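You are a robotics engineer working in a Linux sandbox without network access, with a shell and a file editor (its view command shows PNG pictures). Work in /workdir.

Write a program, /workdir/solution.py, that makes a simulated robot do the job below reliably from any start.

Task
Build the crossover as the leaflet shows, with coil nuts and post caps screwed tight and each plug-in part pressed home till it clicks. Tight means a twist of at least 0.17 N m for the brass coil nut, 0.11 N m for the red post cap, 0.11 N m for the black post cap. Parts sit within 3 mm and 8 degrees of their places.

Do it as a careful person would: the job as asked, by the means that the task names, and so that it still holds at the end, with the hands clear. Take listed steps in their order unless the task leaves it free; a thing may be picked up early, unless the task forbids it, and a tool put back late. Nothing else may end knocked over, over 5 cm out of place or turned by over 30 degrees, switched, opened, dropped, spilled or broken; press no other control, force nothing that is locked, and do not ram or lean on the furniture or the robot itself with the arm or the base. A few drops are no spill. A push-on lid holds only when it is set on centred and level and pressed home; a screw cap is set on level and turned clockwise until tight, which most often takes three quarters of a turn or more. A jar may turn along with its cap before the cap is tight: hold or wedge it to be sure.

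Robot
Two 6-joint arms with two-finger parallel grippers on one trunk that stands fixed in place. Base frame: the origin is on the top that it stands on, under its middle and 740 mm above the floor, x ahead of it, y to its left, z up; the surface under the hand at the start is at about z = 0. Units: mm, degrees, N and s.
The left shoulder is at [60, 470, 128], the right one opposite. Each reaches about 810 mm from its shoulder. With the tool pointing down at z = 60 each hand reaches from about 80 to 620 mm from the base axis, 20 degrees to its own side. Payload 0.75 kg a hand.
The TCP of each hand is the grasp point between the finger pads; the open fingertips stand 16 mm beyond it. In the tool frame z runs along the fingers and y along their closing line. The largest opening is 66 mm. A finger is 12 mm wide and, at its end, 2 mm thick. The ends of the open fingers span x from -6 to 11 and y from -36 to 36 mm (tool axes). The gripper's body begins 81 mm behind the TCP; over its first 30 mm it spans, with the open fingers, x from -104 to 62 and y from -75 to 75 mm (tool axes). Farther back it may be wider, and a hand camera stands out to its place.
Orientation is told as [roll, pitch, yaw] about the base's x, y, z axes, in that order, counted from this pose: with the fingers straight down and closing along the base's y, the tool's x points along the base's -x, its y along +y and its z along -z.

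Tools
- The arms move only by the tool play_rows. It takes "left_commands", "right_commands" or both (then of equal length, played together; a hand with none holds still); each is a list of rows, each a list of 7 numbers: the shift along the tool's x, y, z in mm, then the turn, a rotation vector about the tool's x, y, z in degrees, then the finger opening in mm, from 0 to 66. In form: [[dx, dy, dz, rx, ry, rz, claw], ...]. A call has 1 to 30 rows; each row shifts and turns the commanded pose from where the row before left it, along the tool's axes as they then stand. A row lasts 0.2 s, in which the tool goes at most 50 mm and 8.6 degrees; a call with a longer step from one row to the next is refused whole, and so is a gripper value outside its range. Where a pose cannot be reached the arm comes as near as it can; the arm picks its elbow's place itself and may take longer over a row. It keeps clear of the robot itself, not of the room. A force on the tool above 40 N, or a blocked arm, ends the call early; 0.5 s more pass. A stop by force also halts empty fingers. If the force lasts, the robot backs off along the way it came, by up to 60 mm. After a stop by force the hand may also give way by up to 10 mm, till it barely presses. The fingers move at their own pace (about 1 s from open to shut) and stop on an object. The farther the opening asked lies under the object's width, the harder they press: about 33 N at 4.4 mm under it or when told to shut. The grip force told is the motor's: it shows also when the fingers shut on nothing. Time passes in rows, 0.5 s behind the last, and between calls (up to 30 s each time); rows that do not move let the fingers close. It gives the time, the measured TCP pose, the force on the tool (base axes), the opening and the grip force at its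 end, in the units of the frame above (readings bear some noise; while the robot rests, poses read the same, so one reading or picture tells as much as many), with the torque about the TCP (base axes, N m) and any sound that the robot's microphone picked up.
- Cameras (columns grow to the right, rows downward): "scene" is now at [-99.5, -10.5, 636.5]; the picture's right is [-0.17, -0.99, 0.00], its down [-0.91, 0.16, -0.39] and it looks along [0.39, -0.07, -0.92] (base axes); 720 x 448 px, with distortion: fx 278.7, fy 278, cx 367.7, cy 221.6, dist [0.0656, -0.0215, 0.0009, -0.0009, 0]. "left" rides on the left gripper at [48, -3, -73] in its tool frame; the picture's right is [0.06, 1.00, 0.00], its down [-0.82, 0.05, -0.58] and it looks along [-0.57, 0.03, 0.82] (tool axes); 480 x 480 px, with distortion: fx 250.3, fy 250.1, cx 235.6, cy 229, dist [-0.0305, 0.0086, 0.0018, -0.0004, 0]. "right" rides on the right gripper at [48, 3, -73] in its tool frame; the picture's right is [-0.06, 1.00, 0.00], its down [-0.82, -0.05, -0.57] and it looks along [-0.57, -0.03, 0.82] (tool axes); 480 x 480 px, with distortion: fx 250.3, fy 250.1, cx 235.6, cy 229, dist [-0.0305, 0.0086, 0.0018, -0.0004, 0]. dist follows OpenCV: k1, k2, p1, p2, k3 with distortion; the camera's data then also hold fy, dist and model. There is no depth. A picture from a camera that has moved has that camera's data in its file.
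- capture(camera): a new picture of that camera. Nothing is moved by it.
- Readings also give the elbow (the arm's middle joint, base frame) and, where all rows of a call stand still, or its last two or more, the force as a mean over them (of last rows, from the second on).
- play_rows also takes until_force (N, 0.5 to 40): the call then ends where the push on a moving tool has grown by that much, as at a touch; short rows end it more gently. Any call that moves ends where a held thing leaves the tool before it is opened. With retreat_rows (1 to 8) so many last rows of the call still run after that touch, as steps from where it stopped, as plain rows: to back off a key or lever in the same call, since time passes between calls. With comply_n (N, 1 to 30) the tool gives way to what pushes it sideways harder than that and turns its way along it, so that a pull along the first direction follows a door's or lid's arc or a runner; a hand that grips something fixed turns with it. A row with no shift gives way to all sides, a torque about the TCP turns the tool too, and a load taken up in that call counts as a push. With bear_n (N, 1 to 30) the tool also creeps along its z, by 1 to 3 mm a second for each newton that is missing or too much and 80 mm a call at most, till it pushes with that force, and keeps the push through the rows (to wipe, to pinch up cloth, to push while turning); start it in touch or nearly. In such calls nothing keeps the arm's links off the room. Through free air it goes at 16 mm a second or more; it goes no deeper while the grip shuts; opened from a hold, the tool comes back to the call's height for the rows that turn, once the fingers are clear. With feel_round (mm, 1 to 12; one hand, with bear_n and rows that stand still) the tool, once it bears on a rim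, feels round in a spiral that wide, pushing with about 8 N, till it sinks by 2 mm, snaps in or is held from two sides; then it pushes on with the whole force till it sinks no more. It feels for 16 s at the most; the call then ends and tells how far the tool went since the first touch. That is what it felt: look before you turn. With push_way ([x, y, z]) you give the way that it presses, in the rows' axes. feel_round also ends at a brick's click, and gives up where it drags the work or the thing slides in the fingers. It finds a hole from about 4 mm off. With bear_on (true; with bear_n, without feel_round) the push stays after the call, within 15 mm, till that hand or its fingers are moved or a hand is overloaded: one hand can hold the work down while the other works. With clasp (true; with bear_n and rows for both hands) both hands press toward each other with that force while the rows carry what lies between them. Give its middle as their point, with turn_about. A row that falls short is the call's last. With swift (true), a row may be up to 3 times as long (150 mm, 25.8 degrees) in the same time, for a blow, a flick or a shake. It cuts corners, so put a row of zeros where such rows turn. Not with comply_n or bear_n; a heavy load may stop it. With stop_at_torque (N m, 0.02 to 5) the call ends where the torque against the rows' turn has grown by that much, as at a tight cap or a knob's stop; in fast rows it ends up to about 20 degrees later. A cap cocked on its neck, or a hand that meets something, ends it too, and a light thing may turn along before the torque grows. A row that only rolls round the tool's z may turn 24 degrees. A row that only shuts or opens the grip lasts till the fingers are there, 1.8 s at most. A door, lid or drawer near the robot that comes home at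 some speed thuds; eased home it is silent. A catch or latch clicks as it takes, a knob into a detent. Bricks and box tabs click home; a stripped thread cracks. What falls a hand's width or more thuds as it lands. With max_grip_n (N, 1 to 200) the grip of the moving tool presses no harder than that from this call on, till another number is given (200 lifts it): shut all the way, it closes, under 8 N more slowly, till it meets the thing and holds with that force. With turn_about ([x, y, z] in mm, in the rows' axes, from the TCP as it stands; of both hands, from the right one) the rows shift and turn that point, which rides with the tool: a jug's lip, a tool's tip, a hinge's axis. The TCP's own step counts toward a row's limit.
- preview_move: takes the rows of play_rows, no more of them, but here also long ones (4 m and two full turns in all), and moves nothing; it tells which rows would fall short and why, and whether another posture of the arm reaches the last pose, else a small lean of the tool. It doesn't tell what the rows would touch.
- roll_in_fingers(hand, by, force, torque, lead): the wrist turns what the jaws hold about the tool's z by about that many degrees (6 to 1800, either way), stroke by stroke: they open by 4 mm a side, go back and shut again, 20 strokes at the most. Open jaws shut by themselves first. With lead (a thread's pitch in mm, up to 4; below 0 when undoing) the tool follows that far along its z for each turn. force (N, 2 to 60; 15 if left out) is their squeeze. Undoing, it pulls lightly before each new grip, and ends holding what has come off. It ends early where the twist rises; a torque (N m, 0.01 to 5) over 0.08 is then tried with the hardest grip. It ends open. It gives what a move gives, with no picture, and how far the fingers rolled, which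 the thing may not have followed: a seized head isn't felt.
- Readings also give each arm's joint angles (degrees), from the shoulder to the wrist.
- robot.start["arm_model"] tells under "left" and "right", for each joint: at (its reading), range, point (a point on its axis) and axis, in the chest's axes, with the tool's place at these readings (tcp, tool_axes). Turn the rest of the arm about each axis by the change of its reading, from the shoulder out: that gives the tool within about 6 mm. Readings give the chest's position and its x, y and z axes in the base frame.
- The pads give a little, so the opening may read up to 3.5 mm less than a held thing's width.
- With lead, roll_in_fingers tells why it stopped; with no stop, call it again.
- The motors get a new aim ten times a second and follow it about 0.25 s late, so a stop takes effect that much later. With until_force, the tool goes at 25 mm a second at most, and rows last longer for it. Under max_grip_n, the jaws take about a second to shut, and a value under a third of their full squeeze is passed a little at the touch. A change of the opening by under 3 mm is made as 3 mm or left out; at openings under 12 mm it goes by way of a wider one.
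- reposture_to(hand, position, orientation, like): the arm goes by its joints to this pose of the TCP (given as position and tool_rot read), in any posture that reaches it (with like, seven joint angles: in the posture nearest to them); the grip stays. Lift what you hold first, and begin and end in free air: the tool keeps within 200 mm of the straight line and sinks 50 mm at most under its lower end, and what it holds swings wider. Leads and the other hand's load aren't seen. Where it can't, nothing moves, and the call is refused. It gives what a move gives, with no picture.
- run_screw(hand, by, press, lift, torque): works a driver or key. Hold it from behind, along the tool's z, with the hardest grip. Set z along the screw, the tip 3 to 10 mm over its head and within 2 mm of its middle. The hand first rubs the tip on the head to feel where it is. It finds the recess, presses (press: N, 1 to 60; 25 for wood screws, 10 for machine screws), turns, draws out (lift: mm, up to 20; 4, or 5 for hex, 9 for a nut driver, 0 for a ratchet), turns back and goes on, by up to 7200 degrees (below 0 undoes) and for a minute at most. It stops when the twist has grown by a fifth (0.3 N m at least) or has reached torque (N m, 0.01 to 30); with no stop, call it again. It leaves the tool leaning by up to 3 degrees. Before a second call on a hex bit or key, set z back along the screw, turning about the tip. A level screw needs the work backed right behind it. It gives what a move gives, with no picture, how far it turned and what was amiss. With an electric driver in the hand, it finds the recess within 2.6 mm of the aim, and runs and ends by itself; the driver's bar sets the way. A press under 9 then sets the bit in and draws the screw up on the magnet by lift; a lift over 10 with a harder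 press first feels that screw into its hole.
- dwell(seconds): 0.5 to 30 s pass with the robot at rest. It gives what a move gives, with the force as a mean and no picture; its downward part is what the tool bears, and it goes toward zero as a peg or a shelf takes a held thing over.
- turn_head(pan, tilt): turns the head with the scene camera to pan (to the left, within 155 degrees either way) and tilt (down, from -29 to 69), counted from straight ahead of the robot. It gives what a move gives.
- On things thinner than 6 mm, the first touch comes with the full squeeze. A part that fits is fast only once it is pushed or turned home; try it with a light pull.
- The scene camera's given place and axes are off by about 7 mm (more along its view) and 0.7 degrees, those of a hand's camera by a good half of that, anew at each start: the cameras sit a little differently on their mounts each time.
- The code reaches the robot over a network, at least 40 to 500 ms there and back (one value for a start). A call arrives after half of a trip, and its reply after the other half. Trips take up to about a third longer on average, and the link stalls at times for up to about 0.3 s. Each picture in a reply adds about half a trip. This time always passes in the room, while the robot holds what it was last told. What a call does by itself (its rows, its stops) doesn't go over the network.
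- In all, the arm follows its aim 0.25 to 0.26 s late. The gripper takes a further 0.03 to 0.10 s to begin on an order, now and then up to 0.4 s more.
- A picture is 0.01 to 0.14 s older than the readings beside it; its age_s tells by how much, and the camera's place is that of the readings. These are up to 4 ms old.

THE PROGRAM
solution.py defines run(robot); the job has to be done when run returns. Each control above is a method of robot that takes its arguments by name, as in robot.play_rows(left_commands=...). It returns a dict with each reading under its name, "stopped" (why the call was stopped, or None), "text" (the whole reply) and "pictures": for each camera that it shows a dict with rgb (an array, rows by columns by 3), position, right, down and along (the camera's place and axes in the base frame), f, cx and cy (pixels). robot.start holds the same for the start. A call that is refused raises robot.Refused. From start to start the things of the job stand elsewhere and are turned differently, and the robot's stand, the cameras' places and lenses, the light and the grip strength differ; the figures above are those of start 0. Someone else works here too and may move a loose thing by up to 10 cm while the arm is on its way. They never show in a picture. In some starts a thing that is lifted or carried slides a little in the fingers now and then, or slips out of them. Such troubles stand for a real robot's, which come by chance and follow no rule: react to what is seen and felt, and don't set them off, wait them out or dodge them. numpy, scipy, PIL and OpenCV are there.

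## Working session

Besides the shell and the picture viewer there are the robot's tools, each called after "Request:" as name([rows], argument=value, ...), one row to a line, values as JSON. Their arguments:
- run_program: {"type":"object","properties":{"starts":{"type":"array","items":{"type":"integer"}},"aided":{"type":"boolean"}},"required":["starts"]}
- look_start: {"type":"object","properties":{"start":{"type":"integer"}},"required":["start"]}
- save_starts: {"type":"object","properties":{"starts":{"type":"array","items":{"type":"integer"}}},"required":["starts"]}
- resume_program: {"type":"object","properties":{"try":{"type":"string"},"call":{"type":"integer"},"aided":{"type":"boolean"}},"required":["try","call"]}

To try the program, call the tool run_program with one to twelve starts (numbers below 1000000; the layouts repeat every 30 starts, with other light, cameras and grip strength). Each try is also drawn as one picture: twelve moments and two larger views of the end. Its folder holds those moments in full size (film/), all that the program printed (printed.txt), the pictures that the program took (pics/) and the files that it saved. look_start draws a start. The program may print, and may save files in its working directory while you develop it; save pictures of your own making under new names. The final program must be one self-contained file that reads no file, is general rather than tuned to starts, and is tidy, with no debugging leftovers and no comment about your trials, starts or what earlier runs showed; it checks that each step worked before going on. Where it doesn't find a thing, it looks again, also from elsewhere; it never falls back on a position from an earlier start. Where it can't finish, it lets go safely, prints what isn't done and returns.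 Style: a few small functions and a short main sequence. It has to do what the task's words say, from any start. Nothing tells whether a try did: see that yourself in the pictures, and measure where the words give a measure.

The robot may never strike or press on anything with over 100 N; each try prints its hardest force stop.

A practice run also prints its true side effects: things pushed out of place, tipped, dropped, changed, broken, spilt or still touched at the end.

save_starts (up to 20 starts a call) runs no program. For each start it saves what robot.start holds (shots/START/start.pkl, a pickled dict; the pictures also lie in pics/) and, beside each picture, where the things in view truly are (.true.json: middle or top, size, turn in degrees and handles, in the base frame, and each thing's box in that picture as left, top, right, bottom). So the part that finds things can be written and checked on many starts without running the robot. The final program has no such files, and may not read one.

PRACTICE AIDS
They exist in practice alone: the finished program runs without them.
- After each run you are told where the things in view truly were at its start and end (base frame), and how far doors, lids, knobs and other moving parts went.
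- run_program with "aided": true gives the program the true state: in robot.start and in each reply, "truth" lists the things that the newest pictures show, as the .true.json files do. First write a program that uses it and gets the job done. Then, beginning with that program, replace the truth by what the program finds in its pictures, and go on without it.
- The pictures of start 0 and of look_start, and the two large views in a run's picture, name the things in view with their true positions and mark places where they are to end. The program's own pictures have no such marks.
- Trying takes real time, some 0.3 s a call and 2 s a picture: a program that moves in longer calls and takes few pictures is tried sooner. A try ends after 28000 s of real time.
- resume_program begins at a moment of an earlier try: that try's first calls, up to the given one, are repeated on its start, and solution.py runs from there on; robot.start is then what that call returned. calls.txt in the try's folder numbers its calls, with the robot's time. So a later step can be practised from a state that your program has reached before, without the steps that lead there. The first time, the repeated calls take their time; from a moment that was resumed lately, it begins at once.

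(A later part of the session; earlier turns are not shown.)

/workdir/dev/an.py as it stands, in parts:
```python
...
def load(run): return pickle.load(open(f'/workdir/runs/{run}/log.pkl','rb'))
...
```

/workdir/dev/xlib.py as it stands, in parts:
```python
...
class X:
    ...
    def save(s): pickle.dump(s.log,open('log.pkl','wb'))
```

Request:
run_program(starts=[301,302,303,304,306,307,309,311,313,317,318,320])

```text
start 301: the program ran to its end; ended at 1058 s after 616 calls; force stops 0; side effects: none; picture: runs/045_start301/film.png
truly, at the start (base frame, mm): large coil middle [364.0, 341.0, 18.0], turned -89.0 degrees; small coil middle [367.0, 253.0, 15.0], turned -89.0 degrees; brass coil nut middle [293.0, 337.0, 12.0], turned -89.0 degrees; brass coil nut middle [294.0, 257.0, 12.0], turned -89.0 degrees; blue plug-in capacitor middle [348.0, -268.0, 37.0], turned -79.0 degrees; red capacitor middle [226.0, -292.0, 32.0], turned -79.0 degrees; yellow capacitor middle [287.0, -280.0, 27.0], turned -79.0 degrees; white resistor middle [333.0, -190.0, 25.0], turned -79.0 degrees; green resistor middle [211.0, -214.0, 24.0], turned -79.0 degrees; orange fuse middle [272.0, -202.0, 27.0], turned -79.0 degrees; red post cap middle [234.0, 255.0, 15.0], turned -89.0 degrees; black post cap middle [233.0, 335.0, 15.0], turned -89.0 degrees; crossover board middle [290.0, 25.0, 29.0], turned -90.0 degrees; grey parts tray middle [280.0, -241.0, 10.0], turned -79.0 degrees; crossover leaflet middle [551.0, 27.0, 133.0], turned -90.0 degrees; blue parts tray middle [305.0, 297.0, 7.0], turned -89.0 degrees
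truly, at the end (base frame, mm): large coil middle [324.0, 114.0, 35.0], turned -85.0 degrees; small coil middle [323.0, -65.0, 32.0], turned -83.0 degrees; brass coil nut middle [324.0, -65.0, 48.0], turned -101.0 degrees; orange fuse middle [236.0, -65.0, 30.0], turned -90.0 degrees; red post cap middle [236.0, 131.0, 40.0], turned -89.0 degrees; black post cap middle [236.0, 74.0, 40.0], turned -89.0 degrees; blue parts tray middle [306.0, 297.0, 7.0], turned -89.0 degrees; grey parts tray middle [280.0, -241.0, 10.0], turned -79.0 degrees; red grille cloth middle [386.0, 507.0, 21.0], its own corners [[403.0, 596.0, 1.0], [467.0, 499.0, 1.0], [287.0, 453.0, 1.0], [318.0, 501.0, 37.0]], 23% lying open; crossover board middle [288.0, 26.0, 29.0], turned -90.0 degrees; crossover leaflet middle [551.0, 27.0, 133.0], turned -90.0 degrees; label feeder middle [351.0, 515.0, -192.0], turned -90.0 degrees
The crossover is built.

start 302: the program ran to its end; ended at 2771 s after 1361 calls; force stops 0; side effects: none; picture: runs/045_start302/film.png
truly, at the start (base frame, mm): large coil middle [358.0, 321.0, 18.0], turned -93.0 degrees; small coil middle [353.0, 233.0, 15.0], turned -93.0 degrees; brass coil nut middle [286.0, 323.0, 12.0], turned -93.0 degrees; brass coil nut middle [281.0, 243.0, 12.0], turned -93.0 degrees; blue plug-in capacitor middle [355.0, -275.0, 37.0], turned -81.0 degrees; red capacitor middle [232.0, -293.0, 32.0], turned -81.0 degrees; yellow capacitor middle [293.0, -284.0, 27.0], turned -81.0 degrees; white resistor middle [343.0, -195.0, 25.0], turned -81.0 degrees; green resistor middle [220.0, -214.0, 24.0], turned -81.0 degrees; orange fuse middle [281.0, -205.0, 27.0], turned -81.0 degrees; red post cap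 middle [221.0, 247.0, 15.0], turned -93.0 degrees; black post cap middle [226.0, 327.0, 15.0], turned -93.0 degrees; blue parts tray middle [296.0, 282.0, 7.0], turned -93.0 degrees; crossover board middle [290.0, 25.0, 29.0], turned -90.0 degrees; grey parts tray middle [287.0, -244.0, 10.0], turned -81.0 degrees; crossover leaflet middle [545.0, -8.0, 133.0], turned -87.0 degrees
truly, at the end (base frame, mm): large coil middle [325.0, 114.0, 35.0], turned -94.0 degrees; small coil middle [324.0, -64.0, 32.0], turned -106.0 degrees; brass coil nut middle [325.0, 114.0, 54.0], turned -20.0 degrees; brass coil nut middle [324.0, -64.0, 48.0], turned 56.0 degrees; blue plug-in capacitor middle [341.0, 48.0, 40.0], turned -90.0 degrees; red capacitor middle [341.0, -4.0, 35.0], turned -90.0 degrees; yellow capacitor middle [289.0, 48.0, 30.0], turned -90.0 degrees; white resistor middle [289.0, -4.0, 28.0], turned -90.0 degrees; green resistor middle [237.0, -4.0, 27.0], turned -90.0 degrees; orange fuse middle [236.0, -64.0, 30.0], turned -90.0 degrees; red post cap middle [237.0, 131.0, 40.0], turned -94.0 degrees; black post cap middle [237.0, 74.0, 40.0], turned -94.0 degrees; blue parts tray middle [296.0, 283.0, 7.0], turned -93.0 degrees; grey parts tray middle [287.0, -244.0, 10.0], turned -81.0 degrees; red grille cloth middle [386.0, 507.0, 21.0], its own corners [[403.0, 596.0, 1.0], [467.0, 500.0, 1.0], [287.0, 453.0, 1.0], [317.0, 501.0, 37.0]], 23% lying open; crossover board middle [289.0, 26.0, 29.0], turned -90.0 degrees
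A step went wrong: stopped in row 3 (right hand): the held thing left the tool; the commanded pose is now the measured one.
A step went wrong: stopped in row 11 (left hand): the held thing left the tool; the commanded pose is now the measured one.
A step went wrong: something is in the way of the left hand.
A step went wrong: stopped in row 6 (left hand): the held thing left the tool; the commanded pose is now the measured one.
A step went wrong: the brass coil nut was not found.
A step went wrong: the brass coil nut on L2 does not get tight.
The crossover is built.

start 303: the program ran to its end; ended at 1108 s after 631 calls; force stops 0; side effects: none; picture: runs/045_start303/film.png
truly, at the start (base frame, mm): large coil middle [324.0, 270.0, 18.0], turned -96.0 degrees; small coil middle [316.0, 183.0, 15.0], turned -96.0 degrees; brass coil nut middle [253.0, 275.0, 12.0], turned -96.0 degrees; brass coil nut middle [245.0, 196.0, 12.0], turned -96.0 degrees; blue plug-in capacitor middle [302.0, -316.0, 37.0], turned -87.0 degrees; red capacitor middle [178.0, -322.0, 32.0], turned -87.0 degrees; yellow capacitor middle [240.0, -319.0, 27.0], turned -87.0 degrees; white resistor middle [298.0, -236.0, 25.0], turned -87.0 degrees; green resistor middle [174.0, -242.0, 24.0], turned -87.0 degrees; orange fuse middle [236.0, -239.0, 27.0], turned -87.0 degrees; red post cap middle [185.0, 202.0, 15.0], turned -96.0 degrees; black post cap middle [193.0, 281.0, 15.0], turned -96.0 degrees; crossover leaflet middle [509.0, -77.0, 133.0], turned -91.0 degrees; grey parts tray middle [238.0, -279.0, 10.0], turned -87.0 degrees; crossover board middle [240.0, -25.0, 29.0], turned -90.0 degrees; blue parts tray middle [261.0, 234.0, 7.0], turned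 -96.0 degrees
truly, at the end (base frame, mm): large coil middle [275.0, 63.0, 35.0], turned -97.0 degrees; small coil middle [273.0, -116.0, 32.0], turned -97.0 degrees; brass coil nut middle [276.0, 63.0, 54.0], turned -114.0 degrees; brass coil nut middle [273.0, -115.0, 48.0], turned -117.0 degrees; blue plug-in capacitor middle [291.0, -4.0, 40.0], turned -91.0 degrees; red capacitor middle [290.0, -56.0, 35.0], turned -91.0 degrees; yellow capacitor middle [239.0, -3.0, 30.0], turned -91.0 degrees; white resistor middle [238.0, -55.0, 28.0], turned -91.0 degrees; green resistor middle [186.0, -54.0, 27.0], turned -91.0 degrees; orange fuse middle [185.0, -115.0, 30.0], turned -91.0 degrees; red post cap middle [188.0, 81.0, 40.0], turned -96.0 degrees; black post cap middle [187.0, 24.0, 40.0], turned -97.0 degrees; grey parts tray middle [239.0, -279.0, 10.0], turned -87.0 degrees; blue parts tray middle [261.0, 234.0, 7.0], turned -96.0 degrees; red grille cloth middle [336.0, 457.0, 21.0], its own corners [[353.0, 546.0, 1.0], [417.0, 449.0, 1.0], [237.0, 403.0, 1.0], [268.0, 451.0, 37.0]], 23% lying open; crossover board middle [239.0, -25.0, 29.0], turned -91.0 degrees
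The crossover is built.

start 304: the program ran to its end; ended at 1414 s after 752 calls; force stops 0; side effects: none; picture: runs/045_start304/film.png
truly, at the start (base frame, mm): large coil middle [300.0, 327.0, 18.0], turned -90.0 degrees; small coil middle [300.0, 239.0, 15.0], turned -90.0 degrees; brass coil nut middle [228.0, 325.0, 12.0], turned -90.0 degrees; brass coil nut middle [228.0, 245.0, 12.0], turned -90.0 degrees; blue plug-in capacitor middle [299.0, -284.0, 37.0], turned -83.0 degrees; red capacitor middle [176.0, -300.0, 32.0], turned -83.0 degrees; yellow capacitor middle [237.0, -292.0, 27.0], turned -83.0 degrees; white resistor middle [289.0, -205.0, 25.0], turned -83.0 degrees; green resistor middle [166.0, -220.0, 24.0], turned -83.0 degrees; orange fuse middle [227.0, -213.0, 27.0], turned -83.0 degrees; red post cap middle [168.0, 245.0, 15.0], turned -90.0 degrees; black post cap middle [168.0, 325.0, 15.0], turned -90.0 degrees; blue parts tray middle [240.0, 285.0, 7.0], turned -90.0 degrees; crossover board middle [240.0, 25.0, 29.0], turned -90.0 degrees; crossover leaflet middle [501.0, 2.0, 133.0], turned -91.0 degrees; grey parts tray middle [232.0, -252.0, 10.0], turned -83.0 degrees
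truly, at the end (base frame, mm): large coil middle [274.0, 115.0, 35.0], turned -90.0 degrees; small coil middle [274.0, -64.0, 32.0], turned -85.0 degrees; brass coil nut middle [274.0, 114.0, 54.0], turned -106.0 degrees; brass coil nut middle [274.0, -64.0, 48.0], turned -98.0 degrees; blue plug-in capacitor middle [290.0, 48.0, 40.0], turned -90.0 degrees; red capacitor middle [290.0, -4.0, 35.0], turned -90.0 degrees; yellow capacitor middle [238.0, 48.0, 30.0], turned -90.0 degrees; white resistor middle [238.0, -4.0, 28.0], turned -90.0 degrees; green resistor middle [186.0, -4.0, 27.0], turned -90.0 degrees; orange fuse middle [186.0, -64.0, 30.0], turned -90.0 degrees; red post cap middle [186.0, 131.0, 40.0], turned -90.0 degrees; black post cap middle [186.0, 74.0, 40.0], turned -90.0 degrees; blue parts tray middle [240.0, 285.0, 7.0], turned -90.0 degrees; grey parts tray middle [233.0, -252.0, 10.0], turned -83.0 degrees; red grille cloth middle [336.0, 507.0, 21.0], its own corners [[353.0, 596.0, 1.0], [417.0, 499.0, 1.0], [237.0, 453.0, 1.0], [268.0, 501.0, 37.0]], 23% lying open; crossover board middle [238.0, 26.0, 29.0], turned -90.0 degrees
A step went wrong: the small coil is no longer where it was.
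A step went wrong: stopped in row 11 (left hand): the held thing left the tool; the commanded pose is now the measured one.
The crossover is built.

start 306: the program ran to its end; ended at 1020 s after 558 calls; force stops 0; side effects: none; picture: runs/045_start306/film.png
truly, at the start (base frame, mm): large coil middle [356.0, 328.0, 18.0], turned -92.0 degrees; small coil middle [353.0, 240.0, 15.0], turned -92.0 degrees; brass coil nut middle [284.0, 329.0, 12.0], turned -92.0 degrees; brass coil nut middle [281.0, 249.0, 12.0], turned -92.0 degrees; blue plug-in capacitor middle [345.0, -275.0, 37.0], turned -86.0 degrees; red capacitor middle [221.0, -283.0, 32.0], turned -86.0 degrees; yellow capacitor middle [283.0, -279.0, 27.0], turned -86.0 degrees; white resistor middle [340.0, -195.0, 25.0], turned -86.0 degrees; green resistor middle [216.0, -203.0, 24.0], turned -86.0 degrees; orange fuse middle [278.0, -199.0, 27.0], turned -86.0 degrees; red post cap middle [221.0, 251.0, 15.0], turned -92.0 degrees; black post cap middle [224.0, 331.0, 15.0], turned -92.0 degrees; blue parts tray middle [294.0, 288.0, 7.0], turned -92.0 degrees; grey parts tray middle [280.0, -239.0, 10.0], turned -86.0 degrees; crossover board middle [290.0, 25.0, 29.0], turned -90.0 degrees; crossover leaflet middle [545.0, 4.0, 133.0], turned -91.0 degrees
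truly, at the end (base frame, mm): large coil middle [326.0, 115.0, 35.0], turned -92.0 degrees; small coil middle [324.0, -64.0, 32.0], turned -92.0 degrees; brass coil nut middle [326.0, 114.0, 54.0], turned -112.0 degrees; brass coil nut middle [324.0, -64.0, 48.0], turned -110.0 degrees; blue plug-in capacitor middle [341.0, 48.0, 40.0], turned -91.0 degrees; red capacitor middle [341.0, -4.0, 35.0], turned -91.0 degrees; yellow capacitor middle [289.0, 48.0, 30.0], turned -91.0 degrees; white resistor middle [289.0, -4.0, 28.0], turned -91.0 degrees; green resistor middle [237.0, -3.0, 27.0], turned -91.0 degrees; orange fuse middle [236.0, -63.0, 29.0], turned -91.0 degrees; red post cap middle [238.0, 132.0, 40.0], turned -92.0 degrees; black post cap middle [238.0, 75.0, 40.0], turned -92.0 degrees; grey parts tray middle [280.0, -239.0, 10.0], turned -86.0 degrees; blue parts tray middle [294.0, 288.0, 7.0], turned -92.0 degrees; red grille cloth middle [386.0, 507.0, 21.0], its own corners [[403.0, 596.0, 1.0], [467.0, 499.0, 1.0], [287.0, 453.0, 1.0], [318.0, 501.0, 37.0]], 23% lying open; crossover board middle [289.0, 27.0, 29.0], turned -91.0 degrees
The crossover is built.

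start 307: the program ran to its end; ended at 1167 s after 586 calls; force stops 0; side effects: none; picture: runs/045_start307/film.png
truly, at the start (base frame, mm): large coil middle [355.0, 323.0, 18.0], turned -91.0 degrees; small coil middle [353.0, 235.0, 15.0], turned -91.0 degrees; brass coil nut middle [283.0, 323.0, 12.0], turned -91.0 degrees; brass coil nut middle [281.0, 243.0, 12.0], turned -91.0 degrees; blue plug-in capacitor middle [347.0, -279.0, 37.0], turned -88.0 degrees; red capacitor middle [223.0, -283.0, 32.0], turned -88.0 degrees; yellow capacitor middle [285.0, -281.0, 27.0], turned -88.0 degrees; white resistor middle [344.0, -199.0, 25.0], turned -88.0 degrees; green resistor middle [220.0, -203.0, 24.0], turned -88.0 degrees; orange fuse middle [282.0, -201.0, 27.0], turned -88.0 degrees; red post cap middle [221.0, 244.0, 15.0], turned -91.0 degrees; black post cap middle [223.0, 324.0, 15.0], turned -91.0 degrees; grey parts tray middle [284.0, -241.0, 10.0], turned -88.0 degrees; crossover board middle [290.0, 25.0, 29.0], turned -90.0 degrees; blue parts tray middle [294.0, 282.0, 7.0], turned -91.0 degrees; crossover leaflet middle [561.0, 50.0, 133.0], turned -89.0 degrees
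truly, at the end (base frame, mm): large coil middle [325.0, 113.0, 35.0], turned -93.0 degrees; small coil middle [324.0, -66.0, 32.0], turned -99.0 degrees; brass coil nut middle [325.0, 113.0, 54.0], turned -109.0 degrees; brass coil nut middle [324.0, -65.0, 48.0], turned -111.0 degrees; blue plug-in capacitor middle [341.0, 47.0, 40.0], turned -90.0 degrees; red capacitor middle [340.0, -6.0, 35.0], turned -90.0 degrees; yellow capacitor middle [289.0, 47.0, 30.0], turned -90.0 degrees; white resistor middle [288.0, -5.0, 28.0], turned -90.0 degrees; green resistor middle [236.0, -5.0, 27.0], turned -90.0 degrees; orange fuse middle [236.0, -65.0, 30.0], turned -90.0 degrees; red post cap middle [238.0, 130.0, 40.0], turned -92.0 degrees; black post cap middle [237.0, 73.0, 40.0], turned -92.0 degrees; blue parts tray middle [294.0, 282.0, 7.0], turned -91.0 degrees; grey parts tray middle [284.0, -241.0, 10.0], turned -88.0 degrees; red grille cloth middle [386.0, 507.0, 21.0], its own corners [[403.0, 596.0, 1.0], [467.0, 499.0, 1.0], [287.0, 453.0, 1.0], [318.0, 501.0, 37.0]], 23% lying open; crossover board middle [289.0, 25.0, 29.0], turned -90.0 degrees
The crossover is built.

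start 309: the program ran to its end; ended at 1330 s after 713 calls; force stops 0; side effects: none; picture: runs/045_start309/film.png
truly, at the start (base frame, mm): large coil middle [419.0, 323.0, 18.0], turned -96.0 degrees; small coil middle [411.0, 235.0, 15.0], turned -96.0 degrees; brass coil nut middle [347.0, 328.0, 12.0], turned -96.0 degrees; brass coil nut middle [340.0, 248.0, 12.0], turned -96.0 degrees; blue plug-in capacitor middle [390.0, -271.0, 37.0], turned -86.0 degrees; red capacitor middle [266.0, -280.0, 32.0], turned -86.0 degrees; yellow capacitor middle [328.0, -276.0, 27.0], turned -86.0 degrees; white resistor middle [384.0, -191.0, 25.0], turned -86.0 degrees; green resistor middle [260.0, -200.0, 24.0], turned -86.0 degrees; orange fuse middle [322.0, -196.0, 27.0], turned -86.0 degrees; red post cap middle [280.0, 254.0, 15.0], turned -96.0 degrees; black post cap middle [288.0, 333.0, 15.0], turned -96.0 degrees; blue parts tray middle [355.0, 287.0, 7.0], turned -96.0 degrees; crossover board middle [340.0, 25.0, 29.0], turned -90.0 degrees; grey parts tray middle [325.0, -236.0, 10.0], turned -86.0 degrees; crossover leaflet middle [597.0, 55.0, 133.0], turned -93.0 degrees
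truly, at the end (base frame, mm): large coil middle [373.0, 114.0, 35.0], turned -96.0 degrees; small coil middle [375.0, -64.0, 32.0], turned -107.0 degrees; brass coil nut middle [375.0, -65.0, 48.0], turned -112.0 degrees; white resistor middle [339.0, -5.0, 28.0], turned -90.0 degrees; green resistor middle [287.0, -6.0, 27.0], turned -90.0 degrees; orange fuse middle [287.0, -65.0, 30.0], turned -90.0 degrees; red post cap middle [286.0, 130.0, 40.0], turned -146.0 degrees; black post cap middle [286.0, 73.0, 40.0], turned -119.0 degrees; grey parts tray middle [326.0, -235.0, 10.0], turned -86.0 degrees; blue parts tray middle [355.0, 287.0, 7.0], turned -96.0 degrees; red grille cloth middle [436.0, 507.0, 21.0], its own corners [[453.0, 596.0, 1.0], [517.0, 500.0, 1.0], [337.0, 453.0, 1.0], [367.0, 501.0, 37.0]], 23% lying open; crossover board middle [338.0, 25.0, 29.0], turned -90.0 degrees; crossover leaflet middle [597.0, 55.0, 133.0], turned -93.0 degrees
A step went wrong: stopped in row 6 (right hand): the held thing left the tool; the commanded pose is now the measured one.
A step went wrong: the red post cap is no longer where it was.
The crossover is built.

start 311: the program ran to its end; ended at 1882 s after 974 calls; force stops 1, the hardest at 44 N; side effects: none; picture: runs/045_start311/film.png
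truly, at the start (base frame, mm): large coil middle [355.0, 312.0, 18.0], turned -95.0 degrees; small coil middle [347.0, 224.0, 15.0], turned -95.0 degrees; brass coil nut middle [283.0, 316.0, 12.0], turned -95.0 degrees; brass coil nut middle [276.0, 236.0, 12.0], turned -95.0 degrees; blue plug-in capacitor middle [356.0, -285.0, 37.0], turned -94.0 degrees; red capacitor middle [232.0, -276.0, 32.0], turned -94.0 degrees; yellow capacitor middle [294.0, -281.0, 27.0], turned -94.0 degrees; white resistor middle [362.0, -206.0, 25.0], turned -94.0 degrees; green resistor middle [238.0, -196.0, 24.0], turned -94.0 degrees; orange fuse middle [300.0, -201.0, 27.0], turned -94.0 degrees; red post cap middle [216.0, 242.0, 15.0], turned -95.0 degrees; black post cap middle [223.0, 321.0, 15.0], turned -95.0 degrees; blue parts tray middle [291.0, 275.0, 7.0], turned -95.0 degrees; crossover leaflet middle [556.0, 70.0, 133.0], turned -87.0 degrees; crossover board middle [290.0, 25.0, 29.0], turned -90.0 degrees; grey parts tray middle [297.0, -241.0, 10.0], turned -94.0 degrees
truly, at the end (base frame, mm): large coil middle [326.0, 114.0, 35.0], turned -101.0 degrees; small coil middle [325.0, -65.0, 32.0], turned -96.0 degrees; brass coil nut middle [325.0, -64.0, 48.0], turned -170.0 degrees; brass coil nut middle [326.0, 114.0, 54.0], turned -26.0 degrees; blue plug-in capacitor middle [341.0, 47.0, 40.0], turned -90.0 degrees; red capacitor middle [341.0, -5.0, 35.0], turned -90.0 degrees; yellow capacitor middle [289.0, 48.0, 30.0], turned -90.0 degrees; white resistor middle [289.0, -5.0, 28.0], turned -90.0 degrees; green resistor middle [237.0, -4.0, 27.0], turned -90.0 degrees; orange fuse middle [237.0, -64.0, 29.0], turned -90.0 degrees; red post cap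 middle [238.0, 131.0, 40.0], turned -95.0 degrees; black post cap middle [238.0, 74.0, 40.0], turned -98.0 degrees; grey parts tray middle [297.0, -240.0, 10.0], turned -94.0 degrees; blue parts tray middle [291.0, 275.0, 7.0], turned -95.0 degrees; red grille cloth middle [386.0, 507.0, 21.0], its own corners [[403.0, 596.0, 1.0], [467.0, 499.0, 1.0], [287.0, 453.0, 1.0], [318.0, 501.0, 37.0]], 23% lying open; crossover board middle [289.0, 26.0, 29.0], turned -90.0 degrees
A step went wrong: stopped in row 7 (left hand): the held thing left the tool; the commanded pose is now the measured one.
A step went wrong: stopped in row 7 (left hand): the held thing left the tool; the commanded pose is now the measured one.
A step went wrong: stopped in row 5 (left hand): the force on the tool passed its limit at 44 N (the readings are from after the stop); the commanded pose is now the measured one.
A step went wrong: the brass coil nut on L2 does not get tight.
The crossover is built.

start 313: the program ran to its end; ended at 986 s after 570 calls; force stops 0; side effects: none; picture: runs/045_start313/film.png
truly, at the start (base frame, mm): large coil middle [348.0, 328.0, 18.0], turned -92.0 degrees; small coil middle [345.0, 240.0, 15.0], turned -92.0 degrees; brass coil nut middle [276.0, 328.0, 12.0], turned -92.0 degrees; brass coil nut middle [273.0, 248.0, 12.0], turned -92.0 degrees; blue plug-in capacitor middle [332.0, -306.0, 37.0], turned -96.0 degrees; red capacitor middle [209.0, -293.0, 32.0], turned -96.0 degrees; yellow capacitor middle [270.0, -300.0, 27.0], turned -96.0 degrees; white resistor middle [341.0, -227.0, 25.0], turned -96.0 degrees; green resistor middle [217.0, -213.0, 24.0], turned -96.0 degrees; orange fuse middle [279.0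, -220.0, 27.0], turned -96.0 degrees; red post cap middle [213.0, 250.0, 15.0], turned -92.0 degrees; black post cap middle [216.0, 330.0, 15.0], turned -92.0 degrees; crossover board middle [290.0, 25.0, 29.0], turned -90.0 degrees; blue parts tray middle [286.0, 287.0, 7.0], turned -92.0 degrees; grey parts tray middle [275.0, -260.0, 10.0], turned -96.0 degrees; crossover leaflet middle [547.0, 55.0, 133.0], turned -92.0 degrees
truly, at the end (base frame, mm): large coil middle [325.0, 113.0, 35.0], turned -92.0 degrees; small coil middle [325.0, -65.0, 32.0], turned -92.0 degrees; brass coil nut middle [325.0, -65.0, 48.0], turned -108.0 degrees; brass coil nut middle [325.0, 113.0, 54.0], turned -111.0 degrees; blue plug-in capacitor middle [341.0, 47.0, 40.0], turned -90.0 degrees; yellow capacitor middle [289.0, 47.0, 30.0], turned -90.0 degrees; white resistor middle [289.0, -5.0, 28.0], turned -90.0 degrees; green resistor middle [237.0, -5.0, 27.0], turned -90.0 degrees; orange fuse middle [237.0, -65.0, 30.0], turned -90.0 degrees; red post cap middle [237.0, 130.0, 40.0], turned -92.0 degrees; black post cap middle [237.0, 73.0, 40.0], turned -92.0 degrees; blue parts tray middle [286.0, 287.0, 7.0], turned -92.0 degrees; grey parts tray middle [275.0, -259.0, 10.0], turned -96.0 degrees; red grille cloth middle [386.0, 507.0, 21.0], its own corners [[403.0, 596.0, 1.0], [467.0, 500.0, 1.0], [287.0, 453.0, 1.0], [317.0, 501.0, 37.0]], 23% lying open; crossover board middle [289.0, 25.0, 29.0], turned -90.0 degrees; crossover leaflet middle [547.0, 55.0, 133.0], turned -92.0 degrees
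The crossover is built.

start 317: the program ran to its end; ended at 1065 s after 569 calls; force stops 0; side effects: none; picture: runs/045_start317/film.png
truly, at the start (base frame, mm): large coil middle [353.0, 328.0, 18.0], turned -91.0 degrees; small coil middle [351.0, 240.0, 15.0], turned -91.0 degrees; brass coil nut middle [281.0, 327.0, 12.0], turned -91.0 degrees; brass coil nut middle [279.0, 247.0, 12.0], turned -91.0 degrees; blue plug-in capacitor middle [333.0, -287.0, 37.0], turned -93.0 degrees; red capacitor middle [209.0, -281.0, 32.0], turned -93.0 degrees; yellow capacitor middle [271.0, -284.0, 27.0], turned -93.0 degrees; white resistor middle [337.0, -207.0, 25.0], turned -93.0 degrees; green resistor middle [213.0, -201.0, 24.0], turned -93.0 degrees; orange fuse middle [275.0, -204.0, 27.0], turned -93.0 degrees; red post cap middle [219.0, 248.0, 15.0], turned -91.0 degrees; black post cap middle [221.0, 328.0, 15.0], turned -91.0 degrees; blue parts tray middle [292.0, 287.0, 7.0], turned -91.0 degrees; crossover board middle [290.0, 25.0, 29.0], turned -90.0 degrees; grey parts tray middle [273.0, -244.0, 10.0], turned -93.0 degrees; crossover leaflet middle [558.0, -3.0, 133.0], turned -90.0 degrees
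truly, at the end (base frame, mm): large coil middle [324.0, 113.0, 35.0], turned -92.0 degrees; small coil middle [322.0, -66.0, 32.0], turned -92.0 degrees; brass coil nut middle [323.0, -65.0, 48.0], turned -111.0 degrees; brass coil nut middle [325.0, 113.0, 54.0], turned -112.0 degrees; blue plug-in capacitor middle [340.0, 47.0, 40.0], turned -91.0 degrees; red capacitor middle [340.0, -6.0, 35.0], turned -91.0 degrees; yellow capacitor middle [288.0, 47.0, 30.0], turned -91.0 degrees; white resistor middle [288.0, -5.0, 28.0], turned -91.0 degrees; green resistor middle [236.0, -4.0, 27.0], turned -91.0 degrees; orange fuse middle [235.0, -64.0, 30.0], turned -91.0 degrees; red post cap middle [237.0, 131.0, 40.0], turned -87.0 degrees; black post cap middle [236.0, 74.0, 40.0], turned -92.0 degrees; grey parts tray middle [273.0, -244.0, 10.0], turned -93.0 degrees; blue parts tray middle [292.0, 287.0, 7.0], turned -91.0 degrees; red grille cloth middle [386.0, 507.0, 21.0], its own corners [[403.0, 596.0, 1.0], [467.0, 499.0, 1.0], [287.0, 453.0, 1.0], [318.0, 501.0, 37.0]], 23% lying open; crossover board middle [288.0, 25.0, 29.0], turned -91.0 degrees
The crossover is built.

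start 318: the program ran to its end; ended at 1063 s after 535 calls; force stops 0; side effects: none; picture: runs/045_start318/film.png
truly, at the start (base frame, mm): large coil middle [417.0, 313.0, 18.0], turned -96.0 degrees; small coil middle [407.0, 226.0, 15.0], turned -96.0 degrees; brass coil nut middle [345.0, 319.0, 12.0], turned -96.0 degrees; brass coil nut middle [336.0, 240.0, 12.0], turned -96.0 degrees; blue plug-in capacitor middle [405.0, -286.0, 37.0], turned -95.0 degrees; red capacitor middle [281.0, -274.0, 32.0], turned -95.0 degrees; yellow capacitor middle [343.0, -280.0, 27.0], turned -95.0 degrees; white resistor middle [412.0, -206.0, 25.0], turned -95.0 degrees; green resistor middle [289.0, -195.0, 24.0], turned -95.0 degrees; orange fuse middle [350.0, -200.0, 27.0], turned -95.0 degrees; red post cap middle [277.0, 247.0, 15.0], turned -96.0 degrees; black post cap middle [286.0, 326.0, 15.0], turned -96.0 degrees; grey parts tray middle [347.0, -240.0, 10.0], turned -95.0 degrees; blue parts tray middle [353.0, 278.0, 7.0], turned -96.0 degrees; crossover board middle [340.0, 25.0, 29.0], turned -90.0 degrees; crossover leaflet middle [609.0, 13.0, 133.0], turned -92.0 degrees
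truly, at the end (base frame, mm): large coil middle [374.0, 114.0, 35.0], turned -96.0 degrees; small coil middle [374.0, -65.0, 32.0], turned -97.0 degrees; brass coil nut middle [375.0, -64.0, 48.0], turned -118.0 degrees; blue plug-in capacitor middle [390.0, 47.0, 40.0], turned -90.0 degrees; red capacitor middle [390.0, -5.0, 35.0], turned -90.0 degrees; yellow capacitor middle [338.0, 47.0, 30.0], turned -90.0 degrees; white resistor middle [338.0, -5.0, 28.0], turned -90.0 degrees; green resistor middle [286.0, -5.0, 27.0], turned -90.0 degrees; orange fuse middle [287.0, -65.0, 30.0], turned -90.0 degrees; red post cap middle [286.0, 131.0, 40.0], turned -97.0 degrees; black post cap middle [286.0, 74.0, 40.0], turned -97.0 degrees; blue parts tray middle [353.0, 278.0, 7.0], turned -96.0 degrees; grey parts tray middle [347.0, -240.0, 10.0], turned -95.0 degrees; red grille cloth middle [436.0, 507.0, 21.0], its own corners [[453.0, 596.0, 1.0], [517.0, 500.0, 1.0], [337.0, 453.0, 1.0], [367.0, 501.0, 37.0]], 23% lying open; crossover board middle [338.0, 26.0, 29.0], turned -90.0 degrees
The crossover is built.

start 320: the program ran to its end; ended at 1301 s after 714 calls; force stops 0; side effects: none; picture: runs/045_start320/film.png
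truly, at the start (base frame, mm): large coil middle [402.0, 277.0, 18.0], turned -93.0 degrees; small coil middle [397.0, 189.0, 15.0], turned -93.0 degrees; brass coil nut middle [330.0, 279.0, 12.0], turned -93.0 degrees; brass coil nut middle [326.0, 199.0, 12.0], turned -93.0 degrees; blue plug-in capacitor middle [417.0, -315.0, 37.0], turned -84.0 degrees; red capacitor middle [293.0, -329.0, 32.0], turned -84.0 degrees; yellow capacitor middle [355.0, -322.0, 27.0], turned -84.0 degrees; white resistor middle [408.0, -236.0, 25.0], turned -84.0 degrees; green resistor middle [285.0, -249.0, 24.0], turned -84.0 degrees; orange fuse middle [347.0, -242.0, 27.0], turned -84.0 degrees; red post cap middle [266.0, 203.0, 15.0], turned -93.0 degrees; black post cap middle [270.0, 282.0, 15.0], turned -93.0 degrees; crossover board middle [340.0, -25.0, 29.0], turned -90.0 degrees; grey parts tray middle [351.0, -282.0, 10.0], turned -84.0 degrees; blue parts tray middle [340.0, 239.0, 7.0], turned -93.0 degrees; crossover leaflet middle [607.0, -5.0, 133.0], turned -90.0 degrees
truly, at the end (base frame, mm): large coil middle [372.0, 64.0, 35.0], turned -93.0 degrees; small coil middle [372.0, -115.0, 32.0], turned -96.0 degrees; brass coil nut middle [373.0, 64.0, 54.0], turned -111.0 degrees; brass coil nut middle [373.0, -114.0, 48.0], turned -111.0 degrees; blue plug-in capacitor middle [389.0, -3.0, 40.0], turned -90.0 degrees; red capacitor middle [389.0, -54.0, 35.0], turned -90.0 degrees; yellow capacitor middle [337.0, -3.0, 30.0], turned -90.0 degrees; white resistor middle [337.0, -55.0, 28.0], turned -90.0 degrees; green resistor middle [285.0, -55.0, 27.0], turned -90.0 degrees; orange fuse middle [285.0, -115.0, 30.0], turned -90.0 degrees; red post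 cap middle [285.0, 81.0, 40.0], turned -93.0 degrees; black post cap middle [285.0, 24.0, 40.0], turned -93.0 degrees; grey parts tray middle [352.0, -282.0, 10.0], turned -84.0 degrees; blue parts tray middle [340.0, 239.0, 7.0], turned -93.0 degrees; red grille cloth middle [436.0, 457.0, 21.0], its own corners [[453.0, 546.0, 1.0], [517.0, 449.0, 1.0], [337.0, 403.0, 1.0], [368.0, 451.0, 37.0]], 23% lying open; crossover board middle [337.0, -24.0, 29.0], turned -90.0 degrees
A step went wrong: stopped in row 7 (left hand): the held thing left the tool; the commanded pose is now the measured one.
The crossover is built.
```

```bash
cd /workdir; cat runs/045_start311/printed.txt; ls runs/045_start311/film; python3 - <<'E'
L=[l.split() for l in open('/workdir/runs/045_start311/calls.txt')]
print([l for l in L if len(l)>4][:10])
E
```

```text
A step went wrong: stopped in row 7 (left hand): the held thing left the tool; the commanded pose is now the measured one.
A step went wrong: stopped in row 7 (left hand): the held thing left the tool; the commanded pose is now the measured one.
A step went wrong: stopped in row 5 (left hand): the force on the tool passed its limit at 44 N (the readings are from after the stop); the commanded pose is now the measured one.
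A step went wrong: the brass coil nut on L2 does not get tight.
The crossover is built.
00_0s.png
01_63s.png
02_119s.png
03_169s.png
04_280s.png
05_437s.png
06_673s.png
07_880s.png
08_1088s.png
09_1273s.png
10_1566s.png
11_1882s.png
[]
```

View /workdir/runs/045_start311/film.png

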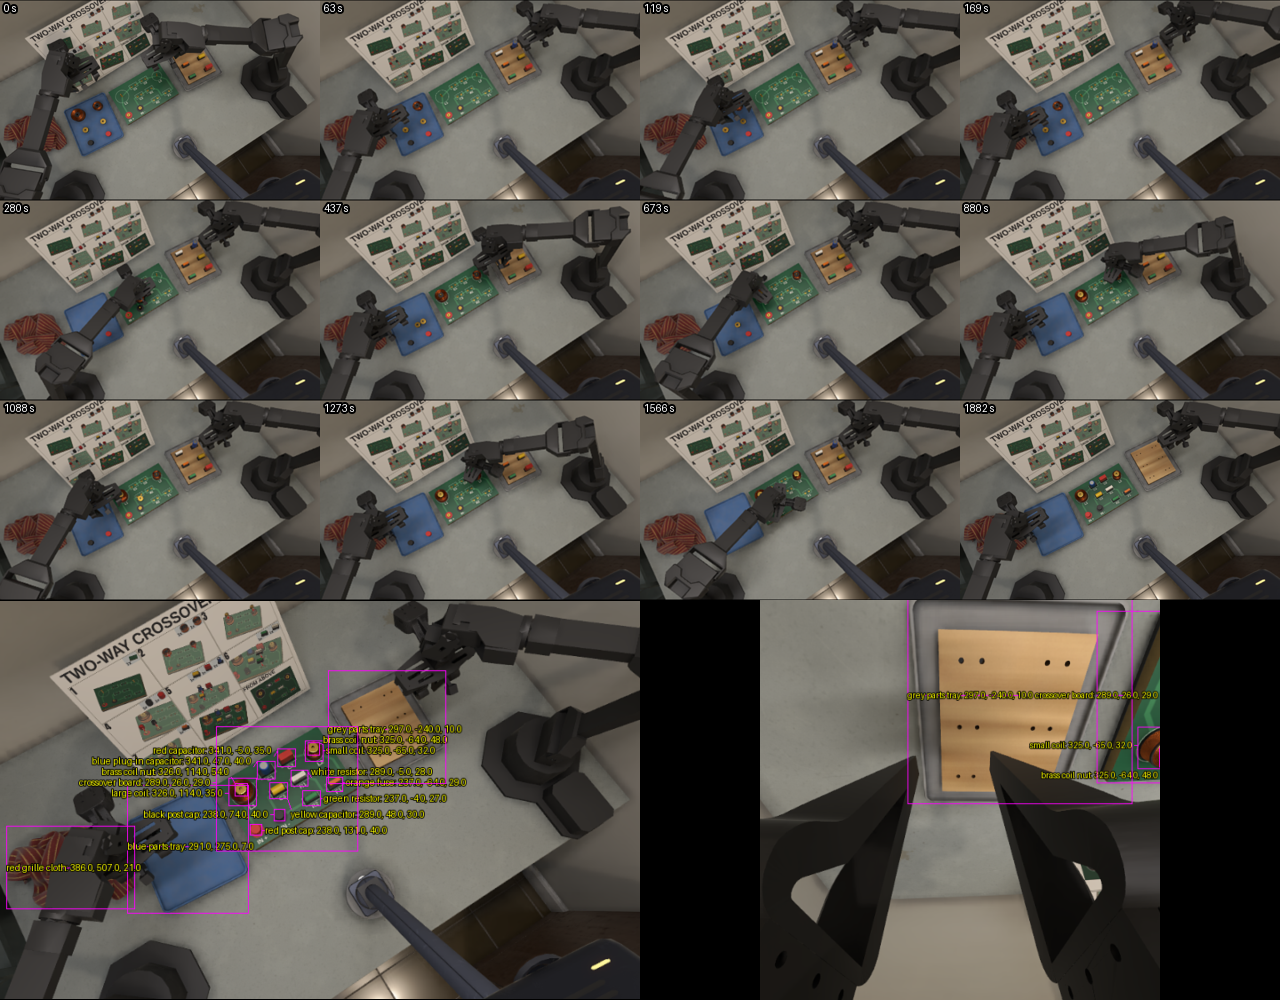

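View /workdir/runs/045_start309/film.png

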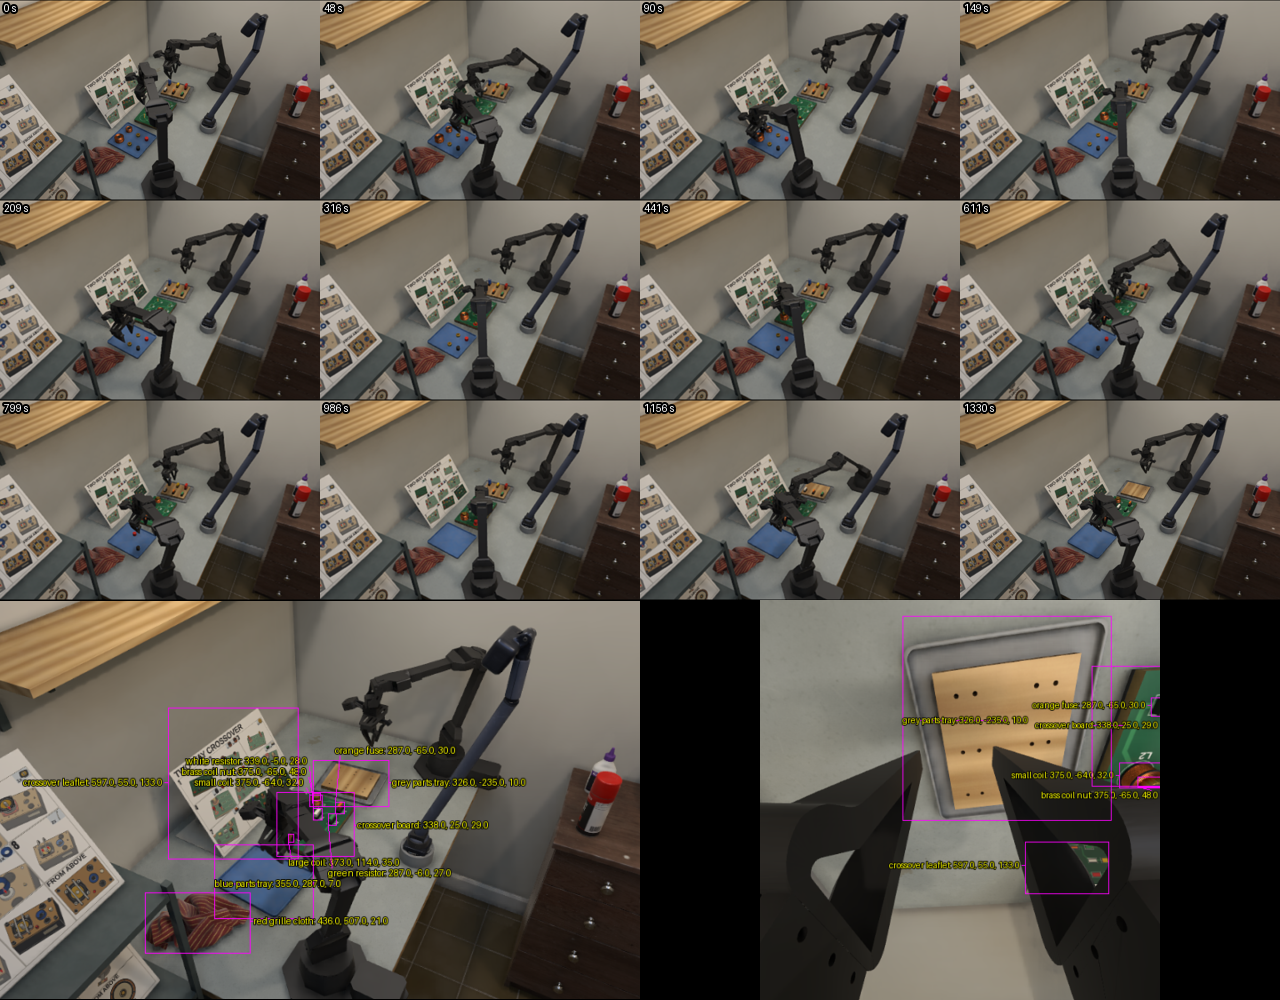

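```bash
cd /workdir; python3 - <<'E'
from PIL import Image, ImageDraw
import glob,json,os
d='/workdir/runs/045_start311'
L=[l.split() for l in open(d+'/calls.txt')]
caps=[(int(l[0]),float(l[1])) for l in L if l[3]=='capture']
fs=sorted([f for f in glob.glob(d+'/pics/*.png') if not os.path.basename(f).startswith('000')],key=lambda f:int(os.path.basename(f).split('_')[0]))
print(len(caps),len(fs))
sel=[(f,c) for f,c in zip(fs,caps) if 'left' in f and 100<c[1]<860]
for f,c in sel:
    j=json.load(open(f[:-4]+'.json'))
    print(os.path.basename(f),c,[round(x) for x in j['position']],end=' | ')
E
```

```text
237 237
061_left.png (48, 101.0) [252, 72, 250] | 063_left.png (50, 106.1) [239, 293, 219] | 066_left.png (52, 109.0) [307, 293, 220] | 069_left.png (54, 112.3) [172, 293, 218] | 071_left.png (56, 115.3) [240, 372, 219] | 074_left.png (58, 118.8) [239, 214, 218] | 076_left.png (60, 122.0) [240, 93, 218] | 078_left.png (62, 124.9) [311, 93, 221] | 081_left.png (64, 128.2) [169, 94, 219] | 083_left.png (66, 131.3) [237, 172, 220] | 086_left.png (68, 134.7) [241, 14, 220] | 115_left.png (92, 186.2) [344, 423, 167] | 117_left.png (94, 190.0) [258, 364, 171] | 120_left.png (96, 193.9) [262, 264, 169] | 123_left.png (98, 210.0) [302, 324, 156] | 125_left.png (100, 212.6) [301, 324, 125] | 127_left.png (102, 215.1) [302, 323, 98] | 132_left.png (106, 223.8) [278, 113, 165] | 134_left.png (108, 226.0) [279, 109, 159] | 150_left.png (122, 251.5) [239, 292, 219] | 152_left.png (124, 254.7) [309, 292, 218] | 154_left.png (126, 258.1) [299, 222, 153] | 156_left.png (128, 260.7) [299, 222, 119] | 159_left.png (131, 264.5) [299, 222, 97] | 164_left.png (135, 272.3) [223, 49, 166] | 219_left.png (185, 361.0) [239, 293, 219] | 221_left.png (187, 364.3) [234, 314, 152] | 224_left.png (189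, 367.0) [235, 314, 111] | 226_left.png (191, 369.3) [235, 313, 95] | 236_left.png (201, 385.8) [252, 71, 247] | 239_left.png (203, 391.1) [240, 293, 222] | 241_left.png (205, 393.9) [308, 293, 216] | 243_left.png (207, 397.2) [170, 294, 221] | 245_left.png (209, 400.3) [238, 371, 217] | 247_left.png (211, 403.7) [241, 213, 220] | 249_left.png (213, 407.0) [240, 91, 218] | 251_left.png (215, 409.9) [310, 95, 219] | 254_left.png (217, 413.1) [170, 93, 220] | 256_left.png (219, 416.2) [241, 171, 220] | 258_left.png (221, 419.8) [239, 13, 219] | 284_left.png (245, 468.7) [306, 336, 168] | 286_left.png (247, 472.6) [204, 310, 171] | 288_left.png (249, 476.4) [174, 213, 169] | 290_left.png (251, 487.5) [227, 237, 152] | 293_left.png (253, 490.2) [228, 237, 110] | 301_left.png (261, 501.6) [253, 73, 246] | 303_left.png (263, 507.2) [239, 291, 220] | 305_left.png (265, 510.1) [309, 295, 220] | 307_left.png (267, 513.3) [171, 293, 221] | 310_left.png (269, 516.4) [238, 374, 218] | 312_left.png (271, 519.8) [239, 214, 218] | 314_left.png (273, 523.1) [239, 92, 218] | 316_left.png (275, 526.0) [310, 93, 221] | 318_left.png (277, 529.2) [171, 93, 221] | 320_left.png (279, 532.3) [239, 173, 222] | 322_left.png (281, 535.9) [239, 14, 217] | 348_left.png (305, 585.0) [302, 336, 170] | 350_left.png (307, 588.9) [204, 313, 169] | 352_left.png (309, 592.8) [174, 212, 171] | 355_left.png (311, 607.1) [267, 284, 150] | 357_left.png (313, 609.8) [267, 284, 110] | 360_left.png (316, 613.6) [267, 283, 94] | 364_left.png (320, 622.2) [278, 112, 166] | 366_left.png (322, 624.3) [276, 110, 157] | 378_left.png (333, 645.5) [343, 68, 145] | 385_left.png (340, 659.2) [340, 69, 146] | 391_left.png (346, 671.3) [340, 68, 146] | 400_left.png (354, 687.4) [340, 69, 142] | 406_left.png (360, 701.6) [340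, 69, 141] | 414_left.png (367, 717.2) [340, 69, 141] | 420_left.png (373, 732.4) [340, 69, 141] | 435_left.png (387, 753.5) [236, 293, 221] | 437_left.png (389, 756.9) [226, 261, 151] | 439_left.png (391, 759.5) [226, 259, 110] | 442_left.png (394, 763.6) [226, 260, 95] | 446_left.png (398, 771.5) [226, 47, 164] | 
```

```bash
cd /workdir; python3 - <<'E'
from PIL import Image
d='/workdir/runs/045_start311/pics/'
fs=['286_left','290_left','293_left','348_left','350_left','357_left']
W=Image.new('RGB',(480*3,960))
for i,f in enumerate(fs): W.paste(Image.open(d+f+'.png').convert('RGB'),(480*(i%3),480*(i//3)))
W.save('/tmp/s311.png')
E
sed -n 250,262p runs/045_start311/calls.txt
```

```text
250 487.3 s play_rows
251 487.5 s capture
252 490.0 s play_rows
253 490.2 s capture
254 492.0 s play_rows
255 492.9 s play_rows
256 493.8 s play_rows
257 496.2 s play_rows
258 497.2 s play_rows
259 498.1 s play_rows
260 501.4 s play_rows
261 501.6 s capture
262 507.0 s play_rows
```

View /tmp/s311.png

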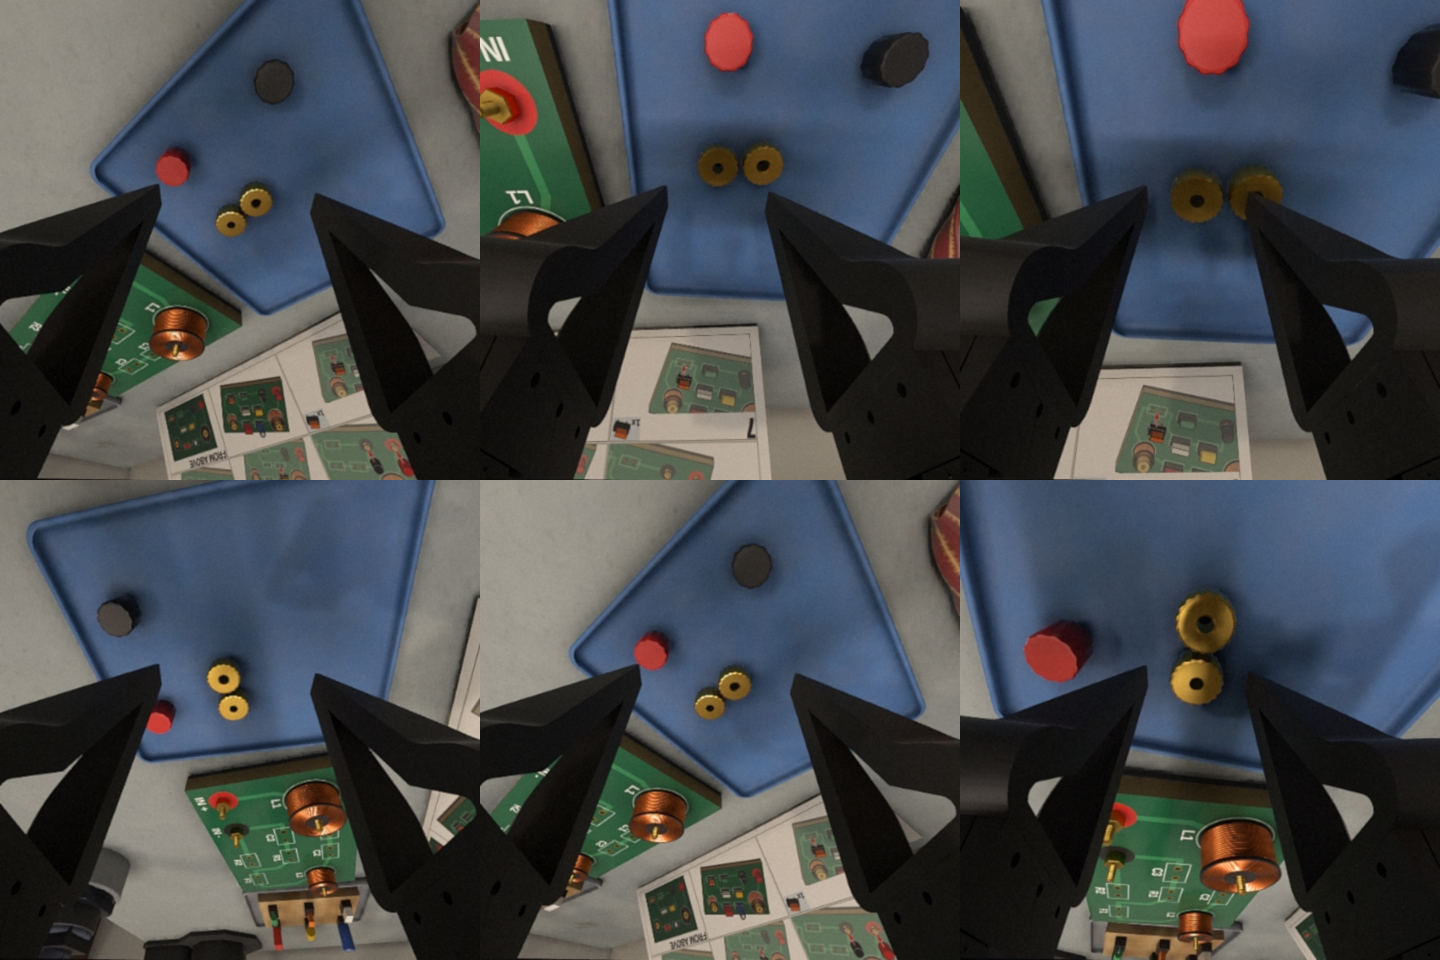

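Request:
save_starts(starts=[301,302,309,311,313,318])

```text
shots/301: start.pkl, pics/000_scene.true.json, pics/000_right.true.json, pics/000_left.true.json
shots/302: start.pkl, pics/000_scene.true.json, pics/000_right.true.json, pics/000_left.true.json
shots/309: start.pkl, pics/000_scene.true.json, pics/000_right.true.json, pics/000_left.true.json
shots/311: start.pkl, pics/000_scene.true.json, pics/000_right.true.json, pics/000_left.true.json
shots/313: start.pkl, pics/000_scene.true.json, pics/000_right.true.json, pics/000_left.true.json
shots/318: start.pkl, pics/000_scene.true.json, pics/000_right.true.json, pics/000_left.true.json
```

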